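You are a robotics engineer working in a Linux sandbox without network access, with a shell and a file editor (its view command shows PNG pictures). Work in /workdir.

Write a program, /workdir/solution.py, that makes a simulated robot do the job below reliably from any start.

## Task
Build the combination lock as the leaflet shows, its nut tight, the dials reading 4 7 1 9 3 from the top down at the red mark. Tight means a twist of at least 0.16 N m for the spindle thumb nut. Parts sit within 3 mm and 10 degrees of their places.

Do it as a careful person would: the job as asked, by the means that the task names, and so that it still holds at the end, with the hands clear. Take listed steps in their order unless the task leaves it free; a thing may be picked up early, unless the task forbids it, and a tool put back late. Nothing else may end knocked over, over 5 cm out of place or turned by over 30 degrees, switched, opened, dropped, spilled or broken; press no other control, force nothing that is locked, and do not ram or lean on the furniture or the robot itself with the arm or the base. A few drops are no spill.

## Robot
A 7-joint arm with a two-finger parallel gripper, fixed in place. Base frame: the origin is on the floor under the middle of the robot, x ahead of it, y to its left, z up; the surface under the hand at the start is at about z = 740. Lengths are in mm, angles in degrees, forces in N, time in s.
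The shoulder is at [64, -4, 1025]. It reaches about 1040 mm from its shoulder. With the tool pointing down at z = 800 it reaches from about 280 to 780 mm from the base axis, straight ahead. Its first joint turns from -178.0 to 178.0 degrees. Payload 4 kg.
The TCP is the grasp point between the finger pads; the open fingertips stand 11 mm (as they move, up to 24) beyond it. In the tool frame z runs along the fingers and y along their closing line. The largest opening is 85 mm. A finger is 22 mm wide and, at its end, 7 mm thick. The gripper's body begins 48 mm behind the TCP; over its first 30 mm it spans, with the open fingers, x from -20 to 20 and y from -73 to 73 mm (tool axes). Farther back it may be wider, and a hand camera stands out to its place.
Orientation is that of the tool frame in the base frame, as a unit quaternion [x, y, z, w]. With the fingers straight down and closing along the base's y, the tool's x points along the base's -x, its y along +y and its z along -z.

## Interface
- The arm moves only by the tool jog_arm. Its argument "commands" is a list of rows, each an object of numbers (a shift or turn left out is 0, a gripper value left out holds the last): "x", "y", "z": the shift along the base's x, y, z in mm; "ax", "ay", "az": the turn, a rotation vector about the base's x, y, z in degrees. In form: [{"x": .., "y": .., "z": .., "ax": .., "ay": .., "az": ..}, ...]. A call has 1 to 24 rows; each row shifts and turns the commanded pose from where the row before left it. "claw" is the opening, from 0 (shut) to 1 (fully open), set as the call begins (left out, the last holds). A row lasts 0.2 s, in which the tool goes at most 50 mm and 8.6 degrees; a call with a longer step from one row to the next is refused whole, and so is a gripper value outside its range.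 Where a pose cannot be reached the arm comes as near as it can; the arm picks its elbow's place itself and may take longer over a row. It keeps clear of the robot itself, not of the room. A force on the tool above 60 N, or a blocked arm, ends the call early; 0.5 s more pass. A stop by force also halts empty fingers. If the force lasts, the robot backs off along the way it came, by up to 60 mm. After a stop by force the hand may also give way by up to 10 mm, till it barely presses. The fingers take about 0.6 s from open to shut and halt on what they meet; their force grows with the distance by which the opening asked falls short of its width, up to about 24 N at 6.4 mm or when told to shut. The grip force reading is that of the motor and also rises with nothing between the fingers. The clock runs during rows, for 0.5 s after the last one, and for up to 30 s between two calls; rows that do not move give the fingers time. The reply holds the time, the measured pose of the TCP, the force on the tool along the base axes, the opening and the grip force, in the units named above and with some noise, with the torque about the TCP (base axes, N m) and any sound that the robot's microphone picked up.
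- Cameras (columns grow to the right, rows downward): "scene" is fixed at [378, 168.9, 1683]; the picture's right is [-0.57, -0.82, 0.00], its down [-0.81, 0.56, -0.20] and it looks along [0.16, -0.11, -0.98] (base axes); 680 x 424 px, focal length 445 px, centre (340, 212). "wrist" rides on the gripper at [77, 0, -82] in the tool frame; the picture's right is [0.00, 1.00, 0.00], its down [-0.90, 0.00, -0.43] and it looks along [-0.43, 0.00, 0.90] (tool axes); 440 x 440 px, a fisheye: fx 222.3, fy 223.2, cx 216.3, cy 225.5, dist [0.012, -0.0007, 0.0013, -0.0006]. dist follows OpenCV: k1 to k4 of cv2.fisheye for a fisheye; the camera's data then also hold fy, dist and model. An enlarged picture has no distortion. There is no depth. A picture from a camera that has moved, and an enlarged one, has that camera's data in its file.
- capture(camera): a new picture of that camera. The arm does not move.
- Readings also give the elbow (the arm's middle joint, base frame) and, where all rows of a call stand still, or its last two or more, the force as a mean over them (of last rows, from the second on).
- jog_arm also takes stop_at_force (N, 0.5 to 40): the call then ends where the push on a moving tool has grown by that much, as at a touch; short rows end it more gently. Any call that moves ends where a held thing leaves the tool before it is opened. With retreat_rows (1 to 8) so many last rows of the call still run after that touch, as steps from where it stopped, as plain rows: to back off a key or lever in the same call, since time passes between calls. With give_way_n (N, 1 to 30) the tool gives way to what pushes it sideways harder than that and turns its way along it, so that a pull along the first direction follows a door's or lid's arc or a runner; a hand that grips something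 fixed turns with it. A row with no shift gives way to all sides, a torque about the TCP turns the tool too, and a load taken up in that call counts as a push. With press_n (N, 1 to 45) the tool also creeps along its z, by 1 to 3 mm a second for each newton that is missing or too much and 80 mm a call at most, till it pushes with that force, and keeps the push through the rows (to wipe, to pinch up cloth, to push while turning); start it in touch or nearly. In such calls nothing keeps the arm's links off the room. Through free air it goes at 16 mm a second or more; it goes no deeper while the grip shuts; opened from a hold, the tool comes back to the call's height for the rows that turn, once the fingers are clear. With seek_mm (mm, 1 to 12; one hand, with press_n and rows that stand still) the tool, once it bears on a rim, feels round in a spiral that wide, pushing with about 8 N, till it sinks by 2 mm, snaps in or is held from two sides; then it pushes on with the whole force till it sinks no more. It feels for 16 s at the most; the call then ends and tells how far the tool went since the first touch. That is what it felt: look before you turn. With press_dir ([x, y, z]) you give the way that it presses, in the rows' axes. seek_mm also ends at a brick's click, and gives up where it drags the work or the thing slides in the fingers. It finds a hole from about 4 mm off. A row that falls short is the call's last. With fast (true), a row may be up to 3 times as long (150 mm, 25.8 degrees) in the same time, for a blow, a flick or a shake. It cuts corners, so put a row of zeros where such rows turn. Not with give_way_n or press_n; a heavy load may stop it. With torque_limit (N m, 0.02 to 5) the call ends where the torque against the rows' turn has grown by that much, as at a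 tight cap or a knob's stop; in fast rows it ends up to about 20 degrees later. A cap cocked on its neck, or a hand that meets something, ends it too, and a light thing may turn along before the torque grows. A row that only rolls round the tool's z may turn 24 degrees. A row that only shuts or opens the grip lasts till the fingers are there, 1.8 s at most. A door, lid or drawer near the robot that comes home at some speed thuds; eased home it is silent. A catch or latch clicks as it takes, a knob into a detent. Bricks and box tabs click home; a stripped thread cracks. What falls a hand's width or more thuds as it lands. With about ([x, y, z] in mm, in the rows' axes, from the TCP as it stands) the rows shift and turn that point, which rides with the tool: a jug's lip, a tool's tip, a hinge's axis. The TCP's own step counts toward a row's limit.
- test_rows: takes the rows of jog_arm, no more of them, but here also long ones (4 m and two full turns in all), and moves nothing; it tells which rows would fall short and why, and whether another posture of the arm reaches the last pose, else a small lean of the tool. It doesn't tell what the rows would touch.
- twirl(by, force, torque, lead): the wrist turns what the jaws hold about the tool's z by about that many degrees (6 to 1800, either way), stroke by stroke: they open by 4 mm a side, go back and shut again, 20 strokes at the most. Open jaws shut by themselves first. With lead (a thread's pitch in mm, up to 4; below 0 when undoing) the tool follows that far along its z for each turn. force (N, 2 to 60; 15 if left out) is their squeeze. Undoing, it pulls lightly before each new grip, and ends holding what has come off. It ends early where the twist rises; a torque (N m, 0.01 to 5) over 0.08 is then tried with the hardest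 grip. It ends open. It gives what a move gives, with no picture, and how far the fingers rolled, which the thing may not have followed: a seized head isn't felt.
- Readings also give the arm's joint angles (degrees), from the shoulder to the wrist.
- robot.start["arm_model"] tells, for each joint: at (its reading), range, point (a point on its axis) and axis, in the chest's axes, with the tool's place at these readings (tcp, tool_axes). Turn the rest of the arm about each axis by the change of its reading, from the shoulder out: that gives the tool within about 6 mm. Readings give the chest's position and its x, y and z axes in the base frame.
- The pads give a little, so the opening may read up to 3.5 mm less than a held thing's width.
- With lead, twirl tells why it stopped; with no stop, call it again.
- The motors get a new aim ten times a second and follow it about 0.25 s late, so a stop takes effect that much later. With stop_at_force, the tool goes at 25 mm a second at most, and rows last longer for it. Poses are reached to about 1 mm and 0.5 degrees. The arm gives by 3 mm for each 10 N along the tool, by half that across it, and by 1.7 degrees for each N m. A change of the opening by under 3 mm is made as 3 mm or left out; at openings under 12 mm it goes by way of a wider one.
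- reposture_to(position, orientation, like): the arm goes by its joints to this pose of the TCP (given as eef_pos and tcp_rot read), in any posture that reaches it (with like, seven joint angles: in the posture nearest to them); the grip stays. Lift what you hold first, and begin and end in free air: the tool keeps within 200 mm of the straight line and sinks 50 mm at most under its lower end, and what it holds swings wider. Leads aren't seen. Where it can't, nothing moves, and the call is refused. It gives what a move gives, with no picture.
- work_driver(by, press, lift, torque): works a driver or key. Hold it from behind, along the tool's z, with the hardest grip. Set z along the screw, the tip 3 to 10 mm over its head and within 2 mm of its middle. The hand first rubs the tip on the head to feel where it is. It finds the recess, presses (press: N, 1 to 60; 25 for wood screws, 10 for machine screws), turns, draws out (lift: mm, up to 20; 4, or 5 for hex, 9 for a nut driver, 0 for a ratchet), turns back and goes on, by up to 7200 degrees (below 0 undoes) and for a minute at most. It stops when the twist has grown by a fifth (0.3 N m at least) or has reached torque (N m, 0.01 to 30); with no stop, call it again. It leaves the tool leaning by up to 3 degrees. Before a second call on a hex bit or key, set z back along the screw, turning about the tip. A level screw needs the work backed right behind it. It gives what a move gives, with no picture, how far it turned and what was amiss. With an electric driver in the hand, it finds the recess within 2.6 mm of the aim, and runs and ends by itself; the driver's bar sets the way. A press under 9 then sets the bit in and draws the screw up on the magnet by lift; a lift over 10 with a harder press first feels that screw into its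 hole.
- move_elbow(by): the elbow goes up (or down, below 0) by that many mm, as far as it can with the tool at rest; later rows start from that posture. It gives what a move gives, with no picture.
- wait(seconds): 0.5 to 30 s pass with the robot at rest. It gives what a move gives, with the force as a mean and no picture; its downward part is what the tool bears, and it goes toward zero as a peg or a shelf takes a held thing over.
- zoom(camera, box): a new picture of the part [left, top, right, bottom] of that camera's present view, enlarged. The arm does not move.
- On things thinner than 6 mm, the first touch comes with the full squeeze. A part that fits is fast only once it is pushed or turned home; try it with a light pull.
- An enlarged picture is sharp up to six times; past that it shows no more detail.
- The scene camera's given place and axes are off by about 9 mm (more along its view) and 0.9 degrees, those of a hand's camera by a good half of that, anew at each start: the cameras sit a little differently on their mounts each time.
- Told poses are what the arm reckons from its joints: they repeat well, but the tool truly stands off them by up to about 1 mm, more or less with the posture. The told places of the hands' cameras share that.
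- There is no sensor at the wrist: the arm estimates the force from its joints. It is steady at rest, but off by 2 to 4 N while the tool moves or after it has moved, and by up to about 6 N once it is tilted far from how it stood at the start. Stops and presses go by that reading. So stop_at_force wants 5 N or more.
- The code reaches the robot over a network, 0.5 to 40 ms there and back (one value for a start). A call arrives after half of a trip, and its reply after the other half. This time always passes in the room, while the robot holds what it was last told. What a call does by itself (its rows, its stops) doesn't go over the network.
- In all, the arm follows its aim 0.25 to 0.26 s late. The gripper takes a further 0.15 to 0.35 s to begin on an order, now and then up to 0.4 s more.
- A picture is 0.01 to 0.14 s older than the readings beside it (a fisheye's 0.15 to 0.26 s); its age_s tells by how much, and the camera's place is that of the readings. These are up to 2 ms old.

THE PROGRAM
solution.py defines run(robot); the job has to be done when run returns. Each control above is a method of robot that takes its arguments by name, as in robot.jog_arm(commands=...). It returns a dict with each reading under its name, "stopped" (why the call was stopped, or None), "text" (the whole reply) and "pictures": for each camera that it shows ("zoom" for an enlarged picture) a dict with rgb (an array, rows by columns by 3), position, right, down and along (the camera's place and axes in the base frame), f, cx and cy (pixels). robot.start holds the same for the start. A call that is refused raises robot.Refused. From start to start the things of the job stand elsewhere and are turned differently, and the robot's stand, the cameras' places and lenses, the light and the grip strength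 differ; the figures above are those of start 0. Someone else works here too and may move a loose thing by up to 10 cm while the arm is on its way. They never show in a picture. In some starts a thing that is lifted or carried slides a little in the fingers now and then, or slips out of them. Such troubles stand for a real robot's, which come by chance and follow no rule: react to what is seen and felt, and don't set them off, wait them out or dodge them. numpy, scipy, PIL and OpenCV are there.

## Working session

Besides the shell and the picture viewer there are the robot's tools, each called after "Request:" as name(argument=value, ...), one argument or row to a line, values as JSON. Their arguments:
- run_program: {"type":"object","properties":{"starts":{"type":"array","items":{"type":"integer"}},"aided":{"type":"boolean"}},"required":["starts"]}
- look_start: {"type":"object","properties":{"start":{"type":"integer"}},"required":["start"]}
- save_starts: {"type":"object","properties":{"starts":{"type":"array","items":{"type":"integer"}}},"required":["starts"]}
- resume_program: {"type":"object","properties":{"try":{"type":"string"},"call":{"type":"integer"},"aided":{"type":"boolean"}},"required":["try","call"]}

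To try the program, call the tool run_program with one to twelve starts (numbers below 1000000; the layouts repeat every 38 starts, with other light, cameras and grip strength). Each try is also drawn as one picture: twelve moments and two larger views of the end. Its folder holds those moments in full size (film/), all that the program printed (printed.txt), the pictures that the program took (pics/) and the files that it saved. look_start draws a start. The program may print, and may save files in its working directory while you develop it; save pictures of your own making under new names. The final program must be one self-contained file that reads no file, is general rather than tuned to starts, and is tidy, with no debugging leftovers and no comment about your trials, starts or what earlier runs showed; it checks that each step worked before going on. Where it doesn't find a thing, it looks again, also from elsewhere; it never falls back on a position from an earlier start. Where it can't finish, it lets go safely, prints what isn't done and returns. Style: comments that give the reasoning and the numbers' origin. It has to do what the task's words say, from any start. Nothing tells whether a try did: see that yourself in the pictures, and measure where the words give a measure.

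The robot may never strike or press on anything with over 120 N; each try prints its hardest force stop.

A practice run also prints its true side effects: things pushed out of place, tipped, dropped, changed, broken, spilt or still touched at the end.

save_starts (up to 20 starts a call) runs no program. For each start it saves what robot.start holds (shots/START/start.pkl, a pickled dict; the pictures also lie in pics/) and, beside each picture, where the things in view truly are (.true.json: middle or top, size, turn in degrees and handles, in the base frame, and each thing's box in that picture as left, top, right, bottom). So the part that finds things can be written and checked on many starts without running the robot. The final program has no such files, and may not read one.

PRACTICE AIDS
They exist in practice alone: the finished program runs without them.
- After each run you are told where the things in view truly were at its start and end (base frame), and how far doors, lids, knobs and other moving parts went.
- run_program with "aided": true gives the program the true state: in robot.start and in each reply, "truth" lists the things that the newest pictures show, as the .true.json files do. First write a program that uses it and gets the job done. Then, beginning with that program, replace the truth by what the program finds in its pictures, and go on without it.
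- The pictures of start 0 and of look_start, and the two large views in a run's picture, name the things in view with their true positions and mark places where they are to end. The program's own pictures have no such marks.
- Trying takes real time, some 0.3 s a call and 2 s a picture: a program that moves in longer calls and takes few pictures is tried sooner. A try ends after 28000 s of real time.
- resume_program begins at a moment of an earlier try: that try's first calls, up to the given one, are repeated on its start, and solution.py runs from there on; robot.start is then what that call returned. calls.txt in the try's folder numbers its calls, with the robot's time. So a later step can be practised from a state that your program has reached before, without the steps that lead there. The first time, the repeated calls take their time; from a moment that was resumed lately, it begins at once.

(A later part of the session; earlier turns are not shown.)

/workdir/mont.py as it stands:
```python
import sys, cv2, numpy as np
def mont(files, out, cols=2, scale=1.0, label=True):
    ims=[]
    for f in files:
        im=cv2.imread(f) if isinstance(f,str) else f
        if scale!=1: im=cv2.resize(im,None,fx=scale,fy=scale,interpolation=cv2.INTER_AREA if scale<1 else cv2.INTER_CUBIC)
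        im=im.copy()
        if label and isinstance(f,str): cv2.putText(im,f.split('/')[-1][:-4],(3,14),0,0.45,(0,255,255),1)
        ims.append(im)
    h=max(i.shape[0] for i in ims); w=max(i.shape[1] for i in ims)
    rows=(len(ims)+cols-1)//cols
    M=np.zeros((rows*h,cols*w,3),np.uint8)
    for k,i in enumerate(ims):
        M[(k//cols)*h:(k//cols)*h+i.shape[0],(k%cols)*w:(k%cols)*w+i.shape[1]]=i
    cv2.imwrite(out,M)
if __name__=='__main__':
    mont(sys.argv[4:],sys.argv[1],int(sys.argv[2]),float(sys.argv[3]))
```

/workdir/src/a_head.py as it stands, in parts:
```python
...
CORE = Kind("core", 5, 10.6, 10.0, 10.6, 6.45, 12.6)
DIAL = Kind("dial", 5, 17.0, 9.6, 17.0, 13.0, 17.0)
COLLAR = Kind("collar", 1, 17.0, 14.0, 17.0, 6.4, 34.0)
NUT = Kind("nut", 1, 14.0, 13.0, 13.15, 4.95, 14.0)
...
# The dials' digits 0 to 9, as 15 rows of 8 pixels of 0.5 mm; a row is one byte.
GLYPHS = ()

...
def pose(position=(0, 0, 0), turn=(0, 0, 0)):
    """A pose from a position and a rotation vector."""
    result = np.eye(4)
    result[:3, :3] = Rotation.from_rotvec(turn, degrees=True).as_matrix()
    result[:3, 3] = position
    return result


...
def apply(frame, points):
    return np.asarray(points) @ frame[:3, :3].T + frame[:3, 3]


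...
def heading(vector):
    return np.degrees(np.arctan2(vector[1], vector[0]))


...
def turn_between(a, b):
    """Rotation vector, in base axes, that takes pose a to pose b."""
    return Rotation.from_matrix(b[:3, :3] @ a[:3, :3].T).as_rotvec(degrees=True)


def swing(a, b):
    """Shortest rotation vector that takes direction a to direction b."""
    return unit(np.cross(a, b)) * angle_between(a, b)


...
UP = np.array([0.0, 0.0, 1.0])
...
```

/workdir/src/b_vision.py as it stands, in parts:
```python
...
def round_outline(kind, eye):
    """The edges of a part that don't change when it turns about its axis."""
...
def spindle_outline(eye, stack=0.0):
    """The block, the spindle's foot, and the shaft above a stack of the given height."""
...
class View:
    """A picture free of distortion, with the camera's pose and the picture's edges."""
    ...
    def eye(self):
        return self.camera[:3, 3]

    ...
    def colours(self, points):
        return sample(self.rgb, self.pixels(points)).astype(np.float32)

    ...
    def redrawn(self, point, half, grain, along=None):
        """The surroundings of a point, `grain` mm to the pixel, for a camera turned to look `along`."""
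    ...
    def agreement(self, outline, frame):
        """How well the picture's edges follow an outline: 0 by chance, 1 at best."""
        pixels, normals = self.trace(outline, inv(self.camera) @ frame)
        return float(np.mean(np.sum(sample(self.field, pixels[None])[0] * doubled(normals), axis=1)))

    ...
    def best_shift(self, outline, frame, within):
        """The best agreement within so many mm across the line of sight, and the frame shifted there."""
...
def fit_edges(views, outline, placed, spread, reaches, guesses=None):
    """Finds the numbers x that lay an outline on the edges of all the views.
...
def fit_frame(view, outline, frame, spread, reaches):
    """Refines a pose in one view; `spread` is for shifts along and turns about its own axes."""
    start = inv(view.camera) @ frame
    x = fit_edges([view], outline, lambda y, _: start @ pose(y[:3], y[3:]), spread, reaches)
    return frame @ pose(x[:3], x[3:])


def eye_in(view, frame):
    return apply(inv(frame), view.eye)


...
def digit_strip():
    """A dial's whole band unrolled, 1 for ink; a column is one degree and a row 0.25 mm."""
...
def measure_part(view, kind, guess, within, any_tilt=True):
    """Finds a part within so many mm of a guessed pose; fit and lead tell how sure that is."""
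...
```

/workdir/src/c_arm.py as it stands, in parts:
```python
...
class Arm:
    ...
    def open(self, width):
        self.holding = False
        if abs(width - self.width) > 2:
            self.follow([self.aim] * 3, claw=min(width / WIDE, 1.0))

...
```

```bash
cd /workdir; cat > t2.py <<'EOF'
import pickle,time
exec(open('src/a_head.py').read()+open('src/b_vision.py').read())
from mont import mont
np.set_printoptions(suppress=True,precision=2,linewidth=170)
DD=pickle.load(open('d6.pkl','rb'))
M0=DD[0]['mount']
def mk(d,M): return View(d['rgb'],d['tool']@M,d['f'],d['c'])
D=[d for d in DD if d['tag']=='sp']
for sel in (range(9),[0,1,2,3,4],[0,1,2,3,4,6]):
    ds=[D[i] for i in sel]; views=[mk(d,M0) for d in ds]
    S0=pose((612,217,870),(0,0,181))
    gs=[inv(v.camera)@v.redrawn(S0[:3,3]-[0,0,60],70,.5).best_shift(spindle_outline(eye_in(v,S0)),S0,12)[1] for v in views]
    f=lambda x,i: inv(ds[i]['tool']@M0@pose(x[:3],x[3:6]))@S0@pose(x[6:9],(0,0,x[9]))
    x=fit_edges(views,spindle_outline,f,(5,5,5,.6,.6,.6,10,10,5,3),(2,2,1.5,1,.7,.5,.4,.4),gs)
    M=M0@pose(x[:3],x[3:6]); S=S0@pose(x[6:9],(0,0,x[9]))
    print(x[:6],S[:3,3],heading(S[:3,0]),np.array([mk(d,M).agreement(spindle_outline(eye_in(mk(d,M),S)),S) for d in ds]),apply(inv(M),[0,0,20]))
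    if len(ds)==9: MM=M
M=MM
acc=np.zeros((36*2,360*2)); cnt=np.zeros(720); ims=[]
for d in DD:
    if d['tag']!='dial': continue
    v=mk(d,M); g=pose((516,68,756),(0,0,26-251.5))
    o=lambda e:round_outline(DIAL,e)
    _,F=v.redrawn(g[:3,3],26,.4).best_shift(o(eye_in(v,g)),g,4)
    F=fit_frame(v,o,F,(3,3,3,6,6,1e-3),(1.2,.8,.5,.3,.3))
    print(F[:3,3],swing(UP,F[:3,2]),round(v.agreement(o(eye_in(v,F)),F),2))
    h=heading(eye_in(v,F)); k=int(round(h/36))
    a,z=np.meshgrid(np.radians(36*k+np.arange(-24,24,.25)+.125),np.arange(5,-5,-.0625)-.03)
    ims.append((k%10,v.colours(apply(F,np.dstack([17*np.cos(a),17*np.sin(a),z])))))
    for dk in (-1,1):
        ims.append(((k+dk)%10+10,v.colours(apply(F,np.dstack([17*np.cos(a+np.radians(36*dk)),17*np.sin(a+np.radians(36*dk)),z])))))
sel={}
for k,im in sorted(ims,key=lambda t:t[0]): sel.setdefault(k%10,im)
pickle.dump(sel,open('digits.pkl','wb'))
mont([sel[k].astype(np.uint8) for k in sorted(sel)]+[cv2.resize(DD[0]['rgb'][:,:,::-1],(192,192))],'/tmp/a.png',6)
print(DD[0]['f'],DD[0]['c'])
EOF
python3 t2.py
```

```text
[ 3.48 -0.35  2.17 -0.19  0.1   0.35] [609.85 219.63 872.13] -179.75512705552407 [0.77 0.67 0.61 0.89 0.79 0.93 0.74 0.8  0.75] [ -3.65  25.87 123.21]
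[ 3.21 -0.1   1.84 -0.18  0.16  0.11] [609.66 219.55 872.37] -179.504643607758 [0.76 0.68 0.6  0.89 0.79] [ -3.61  25.64 123.53]
[ 3.03 -0.39  2.03 -0.23  0.24  0.11] [609.8  219.58 872.21] -179.46693478580937 [0.77 0.68 0.6  0.88 0.79 0.74] [ -3.6   25.81 123.36]
[515.54  67.32 757.02] [-0.14 -0.34  0.  ] 0.83
[515.88  67.81 756.05] [ 0.66 -0.41  0.  ] 0.85
[515.52  68.34 755.63] [ 1.05  0.38 -0.  ] 0.92
[515.76  67.84 756.1 ] [-0.3   0.16  0.  ] 0.81
[515.78  67.68 755.98] [ 0.2   0.77 -0.  ] 0.86
[515.6   67.64 755.93] [-0.3   0.75  0.  ] 0.85
[515.83  67.57 756.16] [-0.78  0.38  0.  ] 0.81
[515.67  67.19 755.59] [-0.94  0.02  0.  ] 0.77
[516.22  67.78 755.75] [-0.65 -0.56  0.  ] 0.83
518.2 [ 97.2 147.1]
```

View /tmp/a.png

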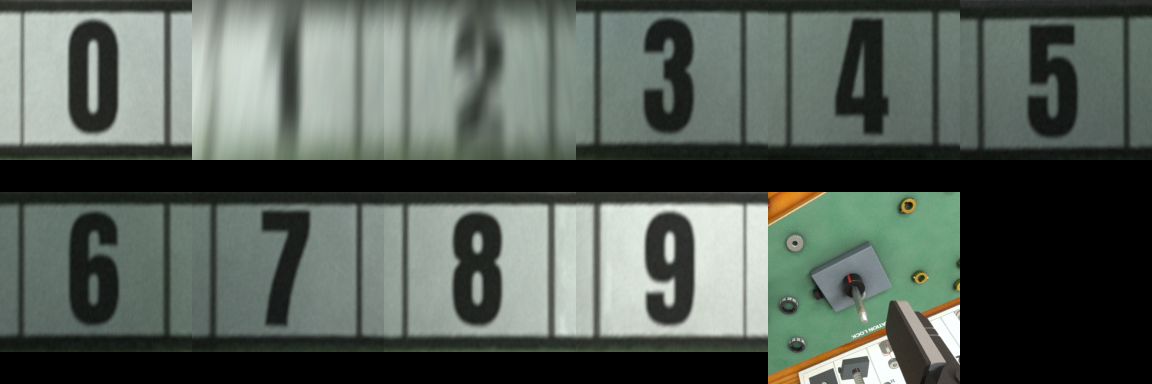

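```bash
cd /workdir; cat > t3.py <<'EOF'
import pickle,time,re
exec(open('src/a_head.py').read()+open('src/b_vision.py').read())
from mont import mont
np.set_printoptions(suppress=True,precision=2,linewidth=170)
sel=pickle.load(open('digits.pkl','rb'))
DD=pickle.load(open('d5.pkl','rb')); M=pickle.load(open('M5.pkl','rb'))
def tool(d): T=np.eye(4); T[:3,:3]=d['R']; T[:3,3]=d['p']; return T
def mk(d): c=d['pic']; return View(c['rgb'],tool(d)@M,c['f'],(c['cx'],c['cy']))
d=[d for d in DD if d['tag']=='dial'][2]; v=mk(d); g=pose((415.4,39.3,745),(0,0,-.5)); o=lambda e:round_outline(DIAL,e)
F=fit_frame(v,o,g,(3,3,3,6,6,1e-3),(1.2,.8,.5,.3,.3))
for k in (1,2):
    a,z=np.meshgrid(np.radians(36*k+np.arange(-24,24,.25)+.125),np.arange(5,-5,-.0625)-.03)
    sel[k]=v.colours(apply(F,np.dstack([17*np.cos(a),17*np.sin(a),z])))
G=[]
for k in range(10):
    g=sel[k].mean(2); paper=np.percentile(g[20:140,35:155],80); ink=(paper-g)/(paper-np.percentile(g[20:140,60:130],5))
    prof=ink[30:130].mean(0); l=10+prof[10:40].argmax(); r=150+prof[150:180].argmax(); cx=(l+r)/2+.5
    rows=np.where((ink[:,int(cx)-28:int(cx)+28].max(1)>.5)&(ink[:,40:55].mean(1)<.4))[0]; rows=rows[(rows>12)&(rows<142)]; cy=(rows.min()+rows.max()+1)/2
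    crop=cv2.getRectSubPix(ink.astype(np.float32),(56,120),(cx-.5,cy-.5))
    b=cv2.resize(crop,(8,15),interpolation=cv2.INTER_AREA)>.5
    G.append(np.packbits(b).tobytes().hex()); print(k,cx,cy,rows.max()-rows.min(),end='; ')
s=open('src/a_head.py').read()
txt='GLYPHS = ('+',\n          '.join(', '.join(f'"{x}"' for x in G[i:i+3]) for i in range(0,10,3))+')\n'
s=re.sub(r'GLYPHS = \(.*?\)\n',txt,s,flags=re.S); open('src/a_head.py','w').write(s); GLYPHS=G
cv2.imwrite('/tmp/a.png',cv2.resize(255-digit_strip()*255,None,fx=4,fy=4))
rng=np.random.default_rng(0); print()
for tag,K,P in (('core',CORE,(546,293,756)),('dial',DIAL,(416,40,745)),('col',COLLAR,(512,196.6,758)),('nut',NUT,(375,157,746.5))):
    for d in [d for d in DD if d['tag']==tag]:
        v=mk(d); t=time.time()
        s=measure_part(v,K,pose(np.array(P)+[*rng.normal(0,2,2),0]),10)
        t1=time.time()-t
        s2=measure_part(v,K,pose(np.array(P)+[*rng.normal(0,2,2),0],(30,0,0)),10)
        print(tag,s.frame[:3,3]-P,swing(UP,s.frame[:3,2])[:2],'yaw %.1f fit %.2f lead %.2f t %.2f'%(heading(s.frame[:3,0]),s.fit,s.lead,t1),'| %.2f %.1f %.2f'%(norm(s.frame[:3,3]-s2.frame[:3,3]),norm(turn_between(s.frame,s2.frame)),time.time()-t-t1))
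EOF
python3 t3.py
```

```text
0 95.0 76.5 112; 1 93.0 79.0 115; 2 96.5 77.5 114; 3 94.5 76.5 114; 4 94.0 77.0 115; 5 93.5 81.5 112; 6 94.5 76.5 112; 7 94.5 76.5 114; 8 94.5 77.0 113; 9 94.5 77.0 113; 
core [-0.37 -0.51 -0.03] [-0.45 -0.66] yaw -115.6 fit 0.94 lead 0.88 t 0.03 | 0.02 0.1 0.44
core [-0.44 -0.53  0.39] [-0.11 -0.27] yaw -115.5 fit 0.88 lead 0.84 t 0.03 | 2.12 19.6 0.42
core [ 0.4  -0.04  0.11] [-0.58  0.25] yaw -115.9 fit 0.93 lead 0.86 t 0.03 | 0.01 0.1 0.44
core [ 0.17 -0.73 -0.04] [-0.14  0.38] yaw -115.6 fit 0.92 lead 0.87 t 0.02 | 0.03 0.1 0.45
core [ 0.33 -0.66 -0.28] [0.06 0.4 ] yaw -115.7 fit 0.93 lead 0.69 t 0.02 | 0.01 0.0 0.45
core [ 0.02 -0.03  0.28] [-0.73 -0.13] yaw -115.5 fit 0.92 lead 0.90 t 0.02 | 0.01 0.1 0.46
core [-0.56 -0.5   0.11] [-0.45 -0.57] yaw -115.7 fit 0.94 lead 0.84 t 0.03 | 0.01 0.0 0.45
dial [-1.34 -0.52  0.61] [-0.33 -0.64] yaw 0.2 fit 0.89 lead 0.09 t 0.02 | 0.05 0.1 0.57
dial [-1.1  -0.95  0.79] [-0.26  0.02] yaw -0.2 fit 0.90 lead 0.06 t 0.02 | 0.04 0.3 0.57
dial [ 0.01 -0.63  0.07] [-0.9   0.46] yaw -0.1 fit 0.92 lead 0.12 t 0.02 | 0.33 0.3 0.61
dial [ 0.24 -1.09  0.59] [-0.16  0.69] yaw -0.2 fit 0.93 lead 0.08 t 0.02 | 0.04 0.1 0.59
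dial [-0.44 -1.09 -0.02] [0.61 0.61] yaw 0.2 fit 0.90 lead 0.10 t 0.02 | 0.32 0.8 0.61
dial [-0.31 -0.06  0.62] [-0.66  0.07] yaw -0.2 fit 0.93 lead 0.15 t 0.02 | 0.02 0.0 0.61
dial [-1.48 -0.62  0.53] [-0.39 -0.7 ] yaw -0.7 fit 0.90 lead 0.09 t 0.02 | 0.01 0.0 0.61
col [-0.68 -0.14 -0.03] [-0.18 -0.43] yaw 45.4 fit 0.82 lead 1.29 t 0.03 | 0.02 0.0 0.63
col [-0.75  0.01 -0.01] [-0.07 -0.23] yaw 45.8 fit 0.85 lead 1.14 t 0.03 | 0.02 0.1 0.64
col [0.08 0.37 0.16] [-0.39  0.33] yaw 45.3 fit 0.93 lead 0.82 t 0.03 | 0.04 0.0 0.65
col [ 0.16 -0.17  0.66] [-0.06  0.25] yaw 45.9 fit 0.88 lead 0.78 t 0.03 | 0.03 0.1 0.66
col [ 0.29 -0.34 -0.17] [0.28 0.38] yaw 44.2 fit 0.86 lead 0.62 t 0.03 | 0.07 0.5 0.65
col [-0.16  0.22 -0.01] [-0.55  0.01] yaw 45.5 fit 0.87 lead 0.95 t 0.03 | 0.02 0.1 0.64
col [-0.72 -0.08  0.15] [-0.26 -0.4 ] yaw 45.5 fit 0.83 lead 1.31 t 0.03 | 0.04 0.2 0.61
nut [-0.85 -0.66  0.9 ] [ 0.32 -0.14] yaw -0.0 fit 0.86 lead 1.00 t 0.01 | 0.03 1.0 0.54
nut [-0.52 -0.88  0.8 ] [ 0.3  -0.35] yaw -0.0 fit 0.89 lead 1.00 t 0.01 | 0.20 0.9 0.49
nut [ 0.37 -0.26  0.38] [-0.22  0.25] yaw -0.0 fit 0.88 lead 1.00 t 0.01 | 0.11 2.9 0.48
nut [ 0.57 -1.36  0.94] [-0.21  0.23] yaw -0.0 fit 0.95 lead 1.00 t 0.01 | 0.01 2.4 0.47
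nut [ 0.9  -1.7   0.42] [0.11 0.15] yaw 0.0 fit 0.87 lead 1.00 t 0.01 | 0.00 6.6 0.48
nut [ 0.02 -0.32  0.83] [-0.14  0.22] yaw -0.0 fit 0.91 lead 1.00 t 0.01 | 0.02 0.5 0.51
nut [-1.18 -0.66  0.96] [0.27 0.04] yaw 0.0 fit 0.87 lead 1.00 t 0.01 | 6.25 70.1 0.49[ WARN:0@0.280] global loadsave.cpp:1063 imwrite_ Unsupported depth image for selected encoder is fallbacked to CV_8U.
```

View /tmp/a.png

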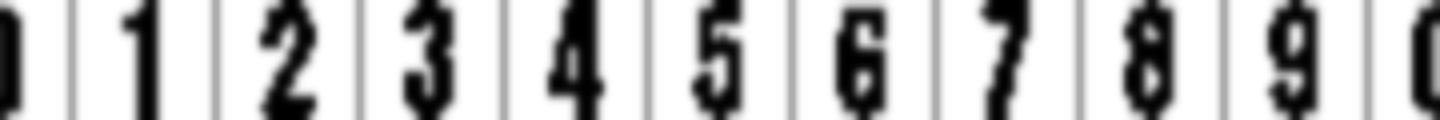

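```bash
cd /workdir && ls && wc -l src/* && cat src/a_head.py
```

```text
M5.pkl
ba.py
d5.pkl
d6.pkl
digits.pkl
e1.py
e2.py
e3.py
e4.py
lib0.py
m1.py
m2.py
m3.py
mk.sh
mont.py
pics
runs
shots
show.sh
solution.py
src
start0
t1.py
t2.py
t3.py
vis0.py
x5.pkl
x5b.pkl
  106 src/a_head.py
  331 src/b_vision.py
  262 src/c_arm.py
    7 src/dev.py
  706 total
"""Builds the combination lock: five times a core and a dial, then the end collar and the thumb nut.

The hand camera is first calibrated on the spindle. Every part is then measured by fitting its
outline to the edges of an enlarged picture: where it lies, how it sits in the fingers, and how it
sits on the spindle afterwards. A part that can't go straight from where it lies to the spindle
(too far out, tilted, wrong side up) is first laid flat on a free spot of the board.

Lengths are in mm and angles in degrees. Poses are 4 x 4 matrices, in the base frame unless named
otherwise. A part's frame has its origin in the part's middle, z along the bore and x toward the
keyway (for a dial: toward the digit 0). The spindle's frame has its origin on the tip, z up and x
toward the key and the red mark.
"""
from collections import namedtuple
from itertools import product

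import cv2
import numpy as np
from numpy.linalg import inv, norm
from scipy.spatial.transform import Rotation

CODE = (4, 7, 1, 9, 3)      # from the top down
TABLE_Z = 740.0             # as told; only a first guess, the spindle's height is measured

# Sizes of the kit, measured in hand-camera pictures. radius: of the body; face and hole: outer and
# inner edge of the flat face; span: how far lugs, knurl or shackle stand out from the axis.
Kind = namedtuple("Kind", "name count radius height face hole span")
CORE = Kind("core", 5, 10.6, 10.0, 10.6, 6.45, 12.6)
DIAL = Kind("dial", 5, 17.0, 9.6, 17.0, 13.0, 17.0)
COLLAR = Kind("collar", 1, 17.0, 14.0, 17.0, 6.4, 34.0)
NUT = Kind("nut", 1, 14.0, 13.0, 13.15, 4.95, 14.0)
KINDS = (CORE, DIAL, COLLAR, NUT)
KEYWAY_END, KEYWAY_HALF = 8.65, 2.25    # the keyway's radial end and half width
BAND_HALF = 4.3                         # half the height of a dial's white band
SHACKLE_X, SHACKLE_R = -22.0, 12.0      # middle and outer radius of the collar's loop

# The spindle and what it stands on; heights count from the tip.
TIP_R, SHAFT_R, FOOT_R = 3.0, 6.0, 17.0
SHOULDER_Z, SEAT_Z, BLOCK_Z, BOARD_Z, UNDER_Z = -13.0, -75.5, -97.0, -121.0, -132.0
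BLOCK_HALF = (44.7, 54.7)
BOARD_HALF = (150.0, 320.0)
LEVEL = 10.0                # a core with its dial takes this much of the spindle
PITCH = 1.25                # M8 thread

# The dials' digits 0 to 9, as 15 rows of 8 pixels of 0.5 mm; a row is one byte.
GLYPHS = ("107c7eeeeeeeeeeeeeeeeeeefe7e18", "0c1c7c7c1c1c1c1c1c1c1c1c1c1c1c", "1c7e7e77e7e70e0e1c3838707fff7e",
          "387efeee0e1e1c1e0eeeeeeefe7c38", "1e3e3e3e3e7e6e6e6eeeffff0e0e0e", "1e7e7e60687e7e660666e6ee7e7e18",
          "007e7e66e6e0fefefee6e6ee7e7e18", "7efe7e0e0e1c1c1c38383878707070", "187e7eeee67e7e7eeee6e6ee7e7c18",
          "187e7ee6e6e6ee7e7e0666ee7e7e18")


# ---------------------------------------------------------------------------------- poses

def pose(position=(0, 0, 0), turn=(0, 0, 0)):
    """A pose from a position and a rotation vector."""
    result = np.eye(4)
    result[:3, :3] = Rotation.from_rotvec(turn, degrees=True).as_matrix()
    result[:3, 3] = position
    return result


def spin(angle):
    return pose(turn=(0, 0, angle))


def shift(x=0.0, y=0.0, z=0.0):
    return pose((x, y, z))


def apply(frame, points):
    return np.asarray(points) @ frame[:3, :3].T + frame[:3, 3]


def unit(vector):
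    return np.asarray(vector) / (norm(vector, axis=-1, keepdims=True) + 1e-12)


def wrap(angle):
    return (angle + 180.0) % 360.0 - 180.0


def heading(vector):
    return np.degrees(np.arctan2(vector[1], vector[0]))


def angle_between(a, b):
    return np.degrees(np.arccos(np.clip(unit(a) @ unit(b), -1, 1)))


def turn_between(a, b):
    """Rotation vector, in base axes, that takes pose a to pose b."""
    return Rotation.from_matrix(b[:3, :3] @ a[:3, :3].T).as_rotvec(degrees=True)


def swing(a, b):
    """Shortest rotation vector that takes direction a to direction b."""
    return unit(np.cross(a, b)) * angle_between(a, b)


def leaning(amount, toward):
    """Rotation vector that tips the upward direction by `amount` toward a heading."""
    return amount * np.array([-np.sin(np.radians(toward)), np.cos(np.radians(toward)), 0.0])


UP = np.array([0.0, 0.0, 1.0])
FLIP = pose(turn=(180, 0, 0))   # tool straight down, its camera on the +x side; or a part turned over
```

```bash
cd /workdir && cat src/b_vision.py
```

```text
# ---------------------------------------------------------------------------------- outlines
# An outline is an array with a row (point, tangent) for each bit of edge that an eye can see.

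def arc(radius, z, count, start=0.0, end=360.0, x=0.0):
    a = np.radians(start + (end - start) * (np.arange(count) + 0.5) / count)
    return np.c_[x + radius * np.cos(a), radius * np.sin(a), np.full(count, z), -np.sin(a), np.cos(a), 0 * a]


def line(a, b, count):
    a, b = np.array(a, float), np.array(b, float)
    along = (np.arange(count)[:, None] + 0.5) / count
    return np.c_[a + along * (b - a), np.tile(unit(b - a), (count, 1))]


def rectangle(half, z, count):
    corners = [(half[0] * i, half[1] * j, z) for i, j in ((1, 1), (-1, 1), (-1, -1), (1, -1))]
    return np.vstack([line(corners[k - 1], corners[k], count) for k in range(4)])


def facing(eye, radius):
    """The range of headings in which a cylinder's wall faces the eye."""
    half = np.degrees(np.arccos(min(0.999, radius / (norm(eye[:2]) + 1e-9))))
    return heading(eye) - half, heading(eye) + half


def flanks(eye, radius, low, high, count):
    """The two straight edges of a cylinder's silhouette."""
    ends = [(radius * np.cos(a), radius * np.sin(a)) for a in np.radians(facing(eye, radius))]
    return np.vstack([line((*end, low), (*end, high), count) for end in ends])


def behind(points, eye, radius, low, high):
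    """Which points a cylinder round the z axis hides from the eye."""
    ray = eye - points[:, :3]
    nearest = -np.sum(points[:, :2] * ray[:, :2], axis=1) / np.sum(ray[:, :2] ** 2, axis=1)
    enter, leave = np.maximum((low - points[:, 2]) / ray[:, 2], 0), (high - points[:, 2]) / ray[:, 2]
    passing = points[:, :2] + np.clip(nearest, enter, leave)[:, None] * ray[:, :2]
    return (norm(passing, axis=1) < radius) & (leave > 0)


def round_outline(kind, eye):
    """The edges of a part that don't change when it turns about its axis."""
    top = kind.height / 2
    first, last = facing(eye, kind.radius)
    edges = [arc(kind.hole, top, 32)]
    wall = last - first > 100       # seen more steeply, the wall's edges run into each other
    if kind is DIAL and wall:
        # On the near side the white band's edges outshine the black rim's.
        edges += [arc(kind.face, top, 30, last, first + 360), arc(kind.radius, BAND_HALF, 24, first, last),
                  arc(kind.radius, -BAND_HALF, 18, first + 15, last - 15)]
    else:
        edges.append(arc(kind.face, top, 54))
        if wall and kind is not NUT:    # the nut's knurl mirrors what it stands on
            edges.append(arc(kind.radius, -top, 18, first, last))
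    if wall:
        edges.append(flanks(eye, kind.radius, 1 - top, top - 1, 3))
    return np.vstack(edges)


def keyed_outline(kind):
    """The edges that tell how a core or the collar is turned."""
    top, mouth = kind.height / 2, kind.hole - 0.1
    edges = [line((mouth, y, top), (KEYWAY_END - 0.3, y, top), 4) for y in (-KEYWAY_HALF, KEYWAY_HALF)]
    edges.append(line((KEYWAY_END, 0.3 - KEYWAY_HALF, top), (KEYWAY_END, KEYWAY_HALF - 0.3, top), 6))
    if kind is COLLAR:
        edges.append(arc(SHACKLE_R, 0.0, 14, 100, 260, SHACKLE_X))
    return np.vstack(edges)


def spindle_outline(eye, stack=0.0):
    """The block, the spindle's foot, and the shaft above a stack of the given height."""
    top = SEAT_Z + stack
    low = [rectangle(BLOCK_HALF, BLOCK_Z, 14), arc(FOOT_R, BLOCK_Z, 20, *facing(eye, FOOT_R)),
           flanks(eye, FOOT_R, BLOCK_Z, SEAT_Z, 4)]
    if not stack:
        low.append(arc(FOOT_R, SEAT_Z, 40))
    low = np.vstack(low)
    low = low[~behind(low, eye, KEYWAY_END, top, 0) & ~behind(low, eye, FOOT_R - 0.2, BLOCK_Z, top)]
    edges = [low, arc(TIP_R, 0.0, 24)]
    if top + 10 < SHOULDER_Z:
        edges.append(flanks(eye, SHAFT_R, top + 6, SHOULDER_Z - 1, int((SHOULDER_Z - top) / 5)))
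    return np.vstack(edges)


# ---------------------------------------------------------------------------------- pictures

def sample(image, pixels):
    """The image at these places; a pixel's middle lies at half-integer coordinates."""
    pixels = (pixels - 0.5).astype(np.float32)
    return cv2.remap(image, pixels[..., 0], pixels[..., 1], cv2.INTER_LINEAR, borderMode=cv2.BORDER_CONSTANT)


class View:
    """A picture free of distortion, with the camera's pose and the picture's edges."""

    def __init__(self, rgb, camera, focal, centre, valid=None):
        self.rgb, self.camera, self.focal, self.centre = rgb, camera, focal, np.array(centre, float)
        # In logarithms an edge is as strong in shade as in sun; the 20 keeps grain in the blacks down.
        level = cv2.GaussianBlur(np.log(rgb.astype(np.float32) + 20), (0, 0), 1.0)
        self.valid = np.ones(rgb.shape[:2], bool) if valid is None else valid
        self.dx, self.dy = (cv2.Sobel(level, cv2.CV_32F, i, 1 - i) / 8 * self.valid[..., None] for i in (1, 0))
        xx, yy, xy = (self.dx ** 2).sum(2), (self.dy ** 2).sum(2), (self.dx * self.dy).sum(2)
        self.noise = max(0.006, 2 * float(np.sqrt(np.median((xx + yy)[self.valid]))))
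        # Each pixel's edge direction at twice its angle, so that dark-to-light equals light-to-dark.
        # Its length nears 1 for all that stands clear of the noise: shape counts, not contrast.
        self.field = np.dstack([xx - yy, 2 * xy]) / (xx + yy + self.noise ** 2)[..., None]

    @property
    def eye(self):
        return self.camera[:3, 3]

    def pixels(self, points, placed=None):
        """Where base-frame points show; with `placed`, points of a frame placed so in the camera's."""
        local = apply(inv(self.camera) if placed is None else placed, points)
        return local[..., :2] / np.maximum(local[..., 2:], 1e-6) * self.focal + self.centre

    def ray(self, pixel):
        return self.camera[:3, :3] @ unit(np.r_[(np.asarray(pixel) - self.centre) / self.focal, 1.0])

    def at_height(self, pixel, z):
        ray = self.ray(pixel)
        return self.eye + ray * (z - self.eye[2]) / ray[2]

    def colours(self, points):
        return sample(self.rgb, self.pixels(points)).astype(np.float32)

    def trace(self, outline, placed):
        """An outline's pixels and the picture normals there."""
        pixels = self.pixels(outline[:, :3], placed)
        along = unit(self.pixels(outline[:, :3] + 0.05 * outline[:, 3:], placed) - pixels)
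        return pixels, along[:, ::-1] * (1, -1)

    def redrawn(self, point, half, grain, along=None):
        """The surroundings of a point, `grain` mm to the pixel, for a camera turned to look `along`."""
        along = unit(point - self.eye) if along is None else along
        camera = pose(turn=swing(self.camera[:3, 2], along)) @ self.camera
        camera[:3, 3] = self.eye
        local = apply(inv(camera), point)
        size, focal = int(2 * half / grain), local[2] / grain
        centre = size / 2 - local[:2] / local[2] * focal
        grid = np.dstack(np.meshgrid(np.arange(size) + 0.5, np.arange(size) + 0.5))
        source = self.pixels(apply(camera, np.dstack([(grid - centre) / focal, np.ones((size, size))])))
        valid = np.all((source > 4) & (source < np.array(self.rgb.shape[1::-1]) - 4), axis=2)
        smooth = cv2.GaussianBlur(self.rgb, (0, 0), max(0.3, 0.35 * self.focal / focal))
        valid = cv2.erode(valid.astype(np.uint8), np.ones((5, 5), np.uint8)) > 0
        return View(sample(smooth, source), camera, focal, centre, valid)

    def agreement(self, outline, frame):
        """How well the picture's edges follow an outline: 0 by chance, 1 at best."""
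        pixels, normals = self.trace(outline, inv(self.camera) @ frame)
        return float(np.mean(np.sum(sample(self.field, pixels[None])[0] * doubled(normals), axis=1)))

    def agreement_map(self, outline, frame):
        """The agreement for every pixel that the frame's origin could be shifted to."""
        pixels, normals = self.trace(outline, inv(self.camera) @ frame)
        offsets = np.rint(pixels - self.pixels(frame[:3, 3])).astype(int)
        reach = np.abs(offsets).max(axis=0)
        kernel = np.zeros((2 * reach[1] + 1, 2 * reach[0] + 1, 2), np.float32)
        np.add.at(kernel, (offsets[:, 1] + reach[1], offsets[:, 0] + reach[0]), doubled(normals) / len(offsets))
        return sum(cv2.filter2D(self.field[..., k], -1, kernel[..., k], borderType=cv2.BORDER_CONSTANT)
                   for k in range(2))

    def best_shift(self, outline, frame, within):
        """The best agreement within so many mm across the line of sight, and the frame shifted there."""
        scores = self.agreement_map(outline, frame)
        local = apply(inv(self.camera), frame[:3, 3])
        rows, columns = np.indices(scores.shape) + 0.5
        now = self.pixels(frame[:3, 3])
        scores[np.hypot(columns - now[0], rows - now[1]) > within * self.focal / local[2]] = -1
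        best = np.unravel_index(scores.argmax(), scores.shape)
        step = (np.array([columns[best], rows[best]]) - now) * local[2] / self.focal
        return float(scores[best]), shift(*(self.camera[:3, :2] @ step)) @ frame

    def nearest_edges(self, pixels, normals, reach):
        """For each pixel the likeliest edge within `reach` pixels along its normal, and a weight."""
        steps = np.arange(-reach - 1, reach + 1.01, 0.5)
        places = pixels[:, None] + steps[None, :, None] * normals[:, None]
        dx, dy = sample(self.dx, places), sample(self.dy, places)
        nx, ny = normals[:, None, :1], normals[:, None, 1:]
        across, along = norm(dx * nx + dy * ny, axis=2), norm(dx * ny - dy * nx, axis=2)
        before, here, after = across[:, :-2], across[:, 1:-1], across[:, 2:]
        peaks = (here >= before) & (here > after) & (along[:, 1:-1] < 0.5 * here)
        merit = peaks * np.sqrt(here) * np.exp(-(steps[1:-1] / reach) ** 2)
        best = (np.arange(len(pixels)), merit.argmax(axis=1))
        before, here, after = before[best], here[best], after[best]
        # A parabola through the peak gives the fraction of a step.
        fraction = np.clip(0.5 * (before - after) / np.minimum(before - 2 * here + after, -1e-9), -1, 1)
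        offset = steps[1:-1][best[1]] + 0.5 * fraction
        return pixels + offset[:, None] * normals, peaks[best] * here ** 2 / (here ** 2 + 4 * self.noise ** 2)


def doubled(normals):
    return np.c_[normals[:, 0] ** 2 - normals[:, 1] ** 2, 2 * normals[:, 0] * normals[:, 1]]


def fit_edges(views, outline, placed, spread, reaches, guesses=None):
    """Finds the numbers x that lay an outline on the edges of all the views.

    outline(eye) is the model and placed(x, i) its frame in the camera of view i. x starts at zero,
    where it is held as loosely as `spread` says. Edges are sought within each of `reaches` (mm) in
    turn, at first round the frames `guesses` if there are any.
    """
    x, hold = np.zeros(len(spread)), np.diag(1.0 / np.square(spread))
    for turn, reach in enumerate(reaches):
        found = []
        for i, view in enumerate(views):
            frame = guesses[i] if guesses and turn == 0 else placed(x, i)
            model = outline(inv(frame)[:3, 3])
            pixels, normals = view.trace(model, frame)
            size = max(1.5, reach * view.focal / frame[2, 3])
            targets, weights = view.nearest_edges(pixels, normals, size)
            found.append((model[:, :3], targets, normals, weights, np.full(len(model), size)))
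        weights, sizes = (np.concatenate([f[k] for f in found]) for k in (3, 4))

        def misses(y):
            return np.concatenate([np.sum((view.pixels(f[0], placed(y, i)) - f[1]) * f[2], axis=1)
                                   for i, (view, f) in enumerate(zip(views, found))])

        slopes = np.array([(misses(x + 0.01 * step) - misses(x)) / 0.01 for step in np.eye(len(x))]).T
        for slack in (20.0 if guesses and turn == 0 else 1.0, 0.5, 0.25, 0.25):
            miss = misses(x)
            trust = weights / (1 + (miss / (slack * sizes)) ** 2)      # stray edges lose their say
            x = x - np.linalg.solve(slopes.T @ (slopes * trust[:, None]) + hold, slopes.T @ (miss * trust) + hold @ x)
    return x


def fit_frame(view, outline, frame, spread, reaches):
    """Refines a pose in one view; `spread` is for shifts along and turns about its own axes."""
    start = inv(view.camera) @ frame
    x = fit_edges([view], outline, lambda y, _: start @ pose(y[:3], y[3:]), spread, reaches)
    return frame @ pose(x[:3], x[3:])


def eye_in(view, frame):
    return apply(inv(frame), view.eye)


# ---------------------------------------------------------------------------------- measuring parts

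def digit_strip():
    """A dial's whole band unrolled, 1 for ink; a column is one degree and a row 0.25 mm."""
    strip = np.zeros((30, 360), np.float32)
    for digit, glyph in enumerate(GLYPHS):
        bits = np.unpackbits(np.frombuffer(bytes.fromhex(glyph), np.uint8)).reshape(15, 8)
        strip[:, 36 * digit + 11:36 * digit + 25] = cv2.resize(bits.astype(np.float32), (14, 30))
        strip[:, [36 * digit, 36 * digit + 35]] = 0.45     # the rules between the digits
    return cv2.GaussianBlur(np.roll(strip, -18, axis=1), (0, 0), 0.8)


def unrolled_band(view, frame, half):
    """The ink on a dial's band within `half` degrees of the side that faces the camera."""
    a, z = np.meshgrid(np.radians(heading(eye_in(view, frame)) + np.arange(-half, half) + 0.5),
                       np.arange(4.375, -4.4, -0.25))
    grey = view.colours(apply(frame, np.dstack([DIAL.radius * np.cos(a), DIAL.radius * np.sin(a), z]))).mean(2)
    # The paper's brightness changes round the dial; it is what is left once narrow ink is closed over.
    paper = cv2.morphologyEx(np.percentile(grey, 85, axis=0)[None], cv2.MORPH_CLOSE, np.ones((1, 17), np.uint8))
    return (1 - grey / (cv2.blur(paper, (7, 1)) + 1)).clip(-0.2, 1).astype(np.float32)


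def read_dial(view, frame, half=52):
    """The dial's frame with x at its 0 and z up the digits, and how far that reading beats any other."""
    band, strip = unrolled_band(view, frame, half), digit_strip()
    strip = np.hstack([strip, strip[:, :2 * half]])
    scores = np.array([np.max([cv2.matchTemplate(strip, np.ascontiguousarray(ink[row:row + 30]),
                                                 cv2.TM_CCOEFF_NORMED)[0, :360] for row in range(7)], axis=0)
                       for ink in (band, band[::-1, ::-1])])
    over, column = np.unravel_index(scores.argmax(), scores.shape)
    best = scores[over, column]
    scores[over, np.abs(wrap(np.arange(360) - column)) < 18] = -1
    toward_eye = frame @ spin(heading(eye_in(view, frame)))
    return (toward_eye @ FLIP if over else toward_eye) @ spin(-column - half), float(best - scores.max())


def redness(view, frame, radius, low, high):
    """How red a cylinder's wall and rim are at each whole degree of heading."""
    a, z = np.meshgrid(np.radians(np.arange(360)), np.linspace(low, high, 5))
    points = np.dstack([radius * np.cos(a), radius * np.sin(a), z])
    red, green, blue = np.moveaxis(view.colours(apply(frame, points)), 2, 0)
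    # Wood is reddish too, but has far more green than blue; the mark has as little of either.
    share = ((red - green - 2 * np.abs(green - blue)) / (red + 40)).clip(0, None).mean(axis=0)
    return np.convolve(np.tile(share, 3), np.ones(9) / 9, "same")[360:720]


def read_keyway(view, kind, frame):
    """The frame of a core or the collar with x at its keyway, and how far that beats any other turn."""
    model, turns = keyed_outline(kind), np.arange(0, 360, 2)
    scores = np.array([view.agreement(model, frame @ spin(turn)) for turn in turns])
    if kind is COLLAR:      # black in black, its keyway is faint; the red mark lies the same way
        scores += redness(view, frame, kind.radius + 0.2, kind.height / 2 - 1, kind.height / 2)[turns]
    best = turns[scores.argmax()]
    lead = scores.max() - scores[np.abs(wrap(turns - best)) > 20].max()
    frame = fit_frame(view, lambda _: model[:14], frame @ spin(best), (1e-3,) * 5 + (2,), (0.4, 0.3))
    return frame, float(lead)


Sighting = namedtuple("Sighting", "frame fit lead")


def measure_part(view, kind, guess, within, any_tilt=True):
    """Finds a part within so many mm of a guessed pose; fit and lead tell how sure that is."""
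    def outline(eye):
        return round_outline(kind, eye)

    def settle(frames, keep):
        matches = sorted((coarse.best_shift(outline(eye_in(view, f)), f, within) for f in frames),
                         key=lambda match: -match[0])
        fitted = [fit_frame(view, outline, f, (3, 3, 3, 6, 6, 1e-3), (1.2, 0.8, 0.5, 0.3, 0.3))
                  for _, f in matches[:keep]]
        return max(((view.agreement(outline(eye_in(view, f)), f), f) for f in fitted), key=lambda pair: pair[0])

    if eye_in(view, guess)[2] < 0:
        guess = guess @ FLIP
    middle = guess[:3, 3]
    coarse = view.redrawn(middle, within + kind.radius + 6, 0.4)
    fit, frame = settle([guess], 1)
    if fit < CLEAR_FIT and any_tilt:
        # Try every way that the face could point, about 11 degrees apart, up to 75 off the eye.
        toward_eye = pose(middle, swing(UP, view.eye - middle))
        frames = [toward_eye @ pose(turn=leaning(tilt, toward)) for tilt in range(9, 76, 11)
                  for toward in np.linspace(0, 360, int(33 * np.sin(np.radians(tilt))), endpoint=False)]
        fit, frame = max((fit, frame), settle(frames, 6), key=lambda pair: pair[0])
    lead = 1.0
    if kind is DIAL:
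        frame, lead = read_dial(view, frame)
    elif kind is not NUT:
        frame, lead = read_keyway(view, kind, frame)
    return Sighting(frame, fit, lead)


CLEAR_FIT = 0.7
```

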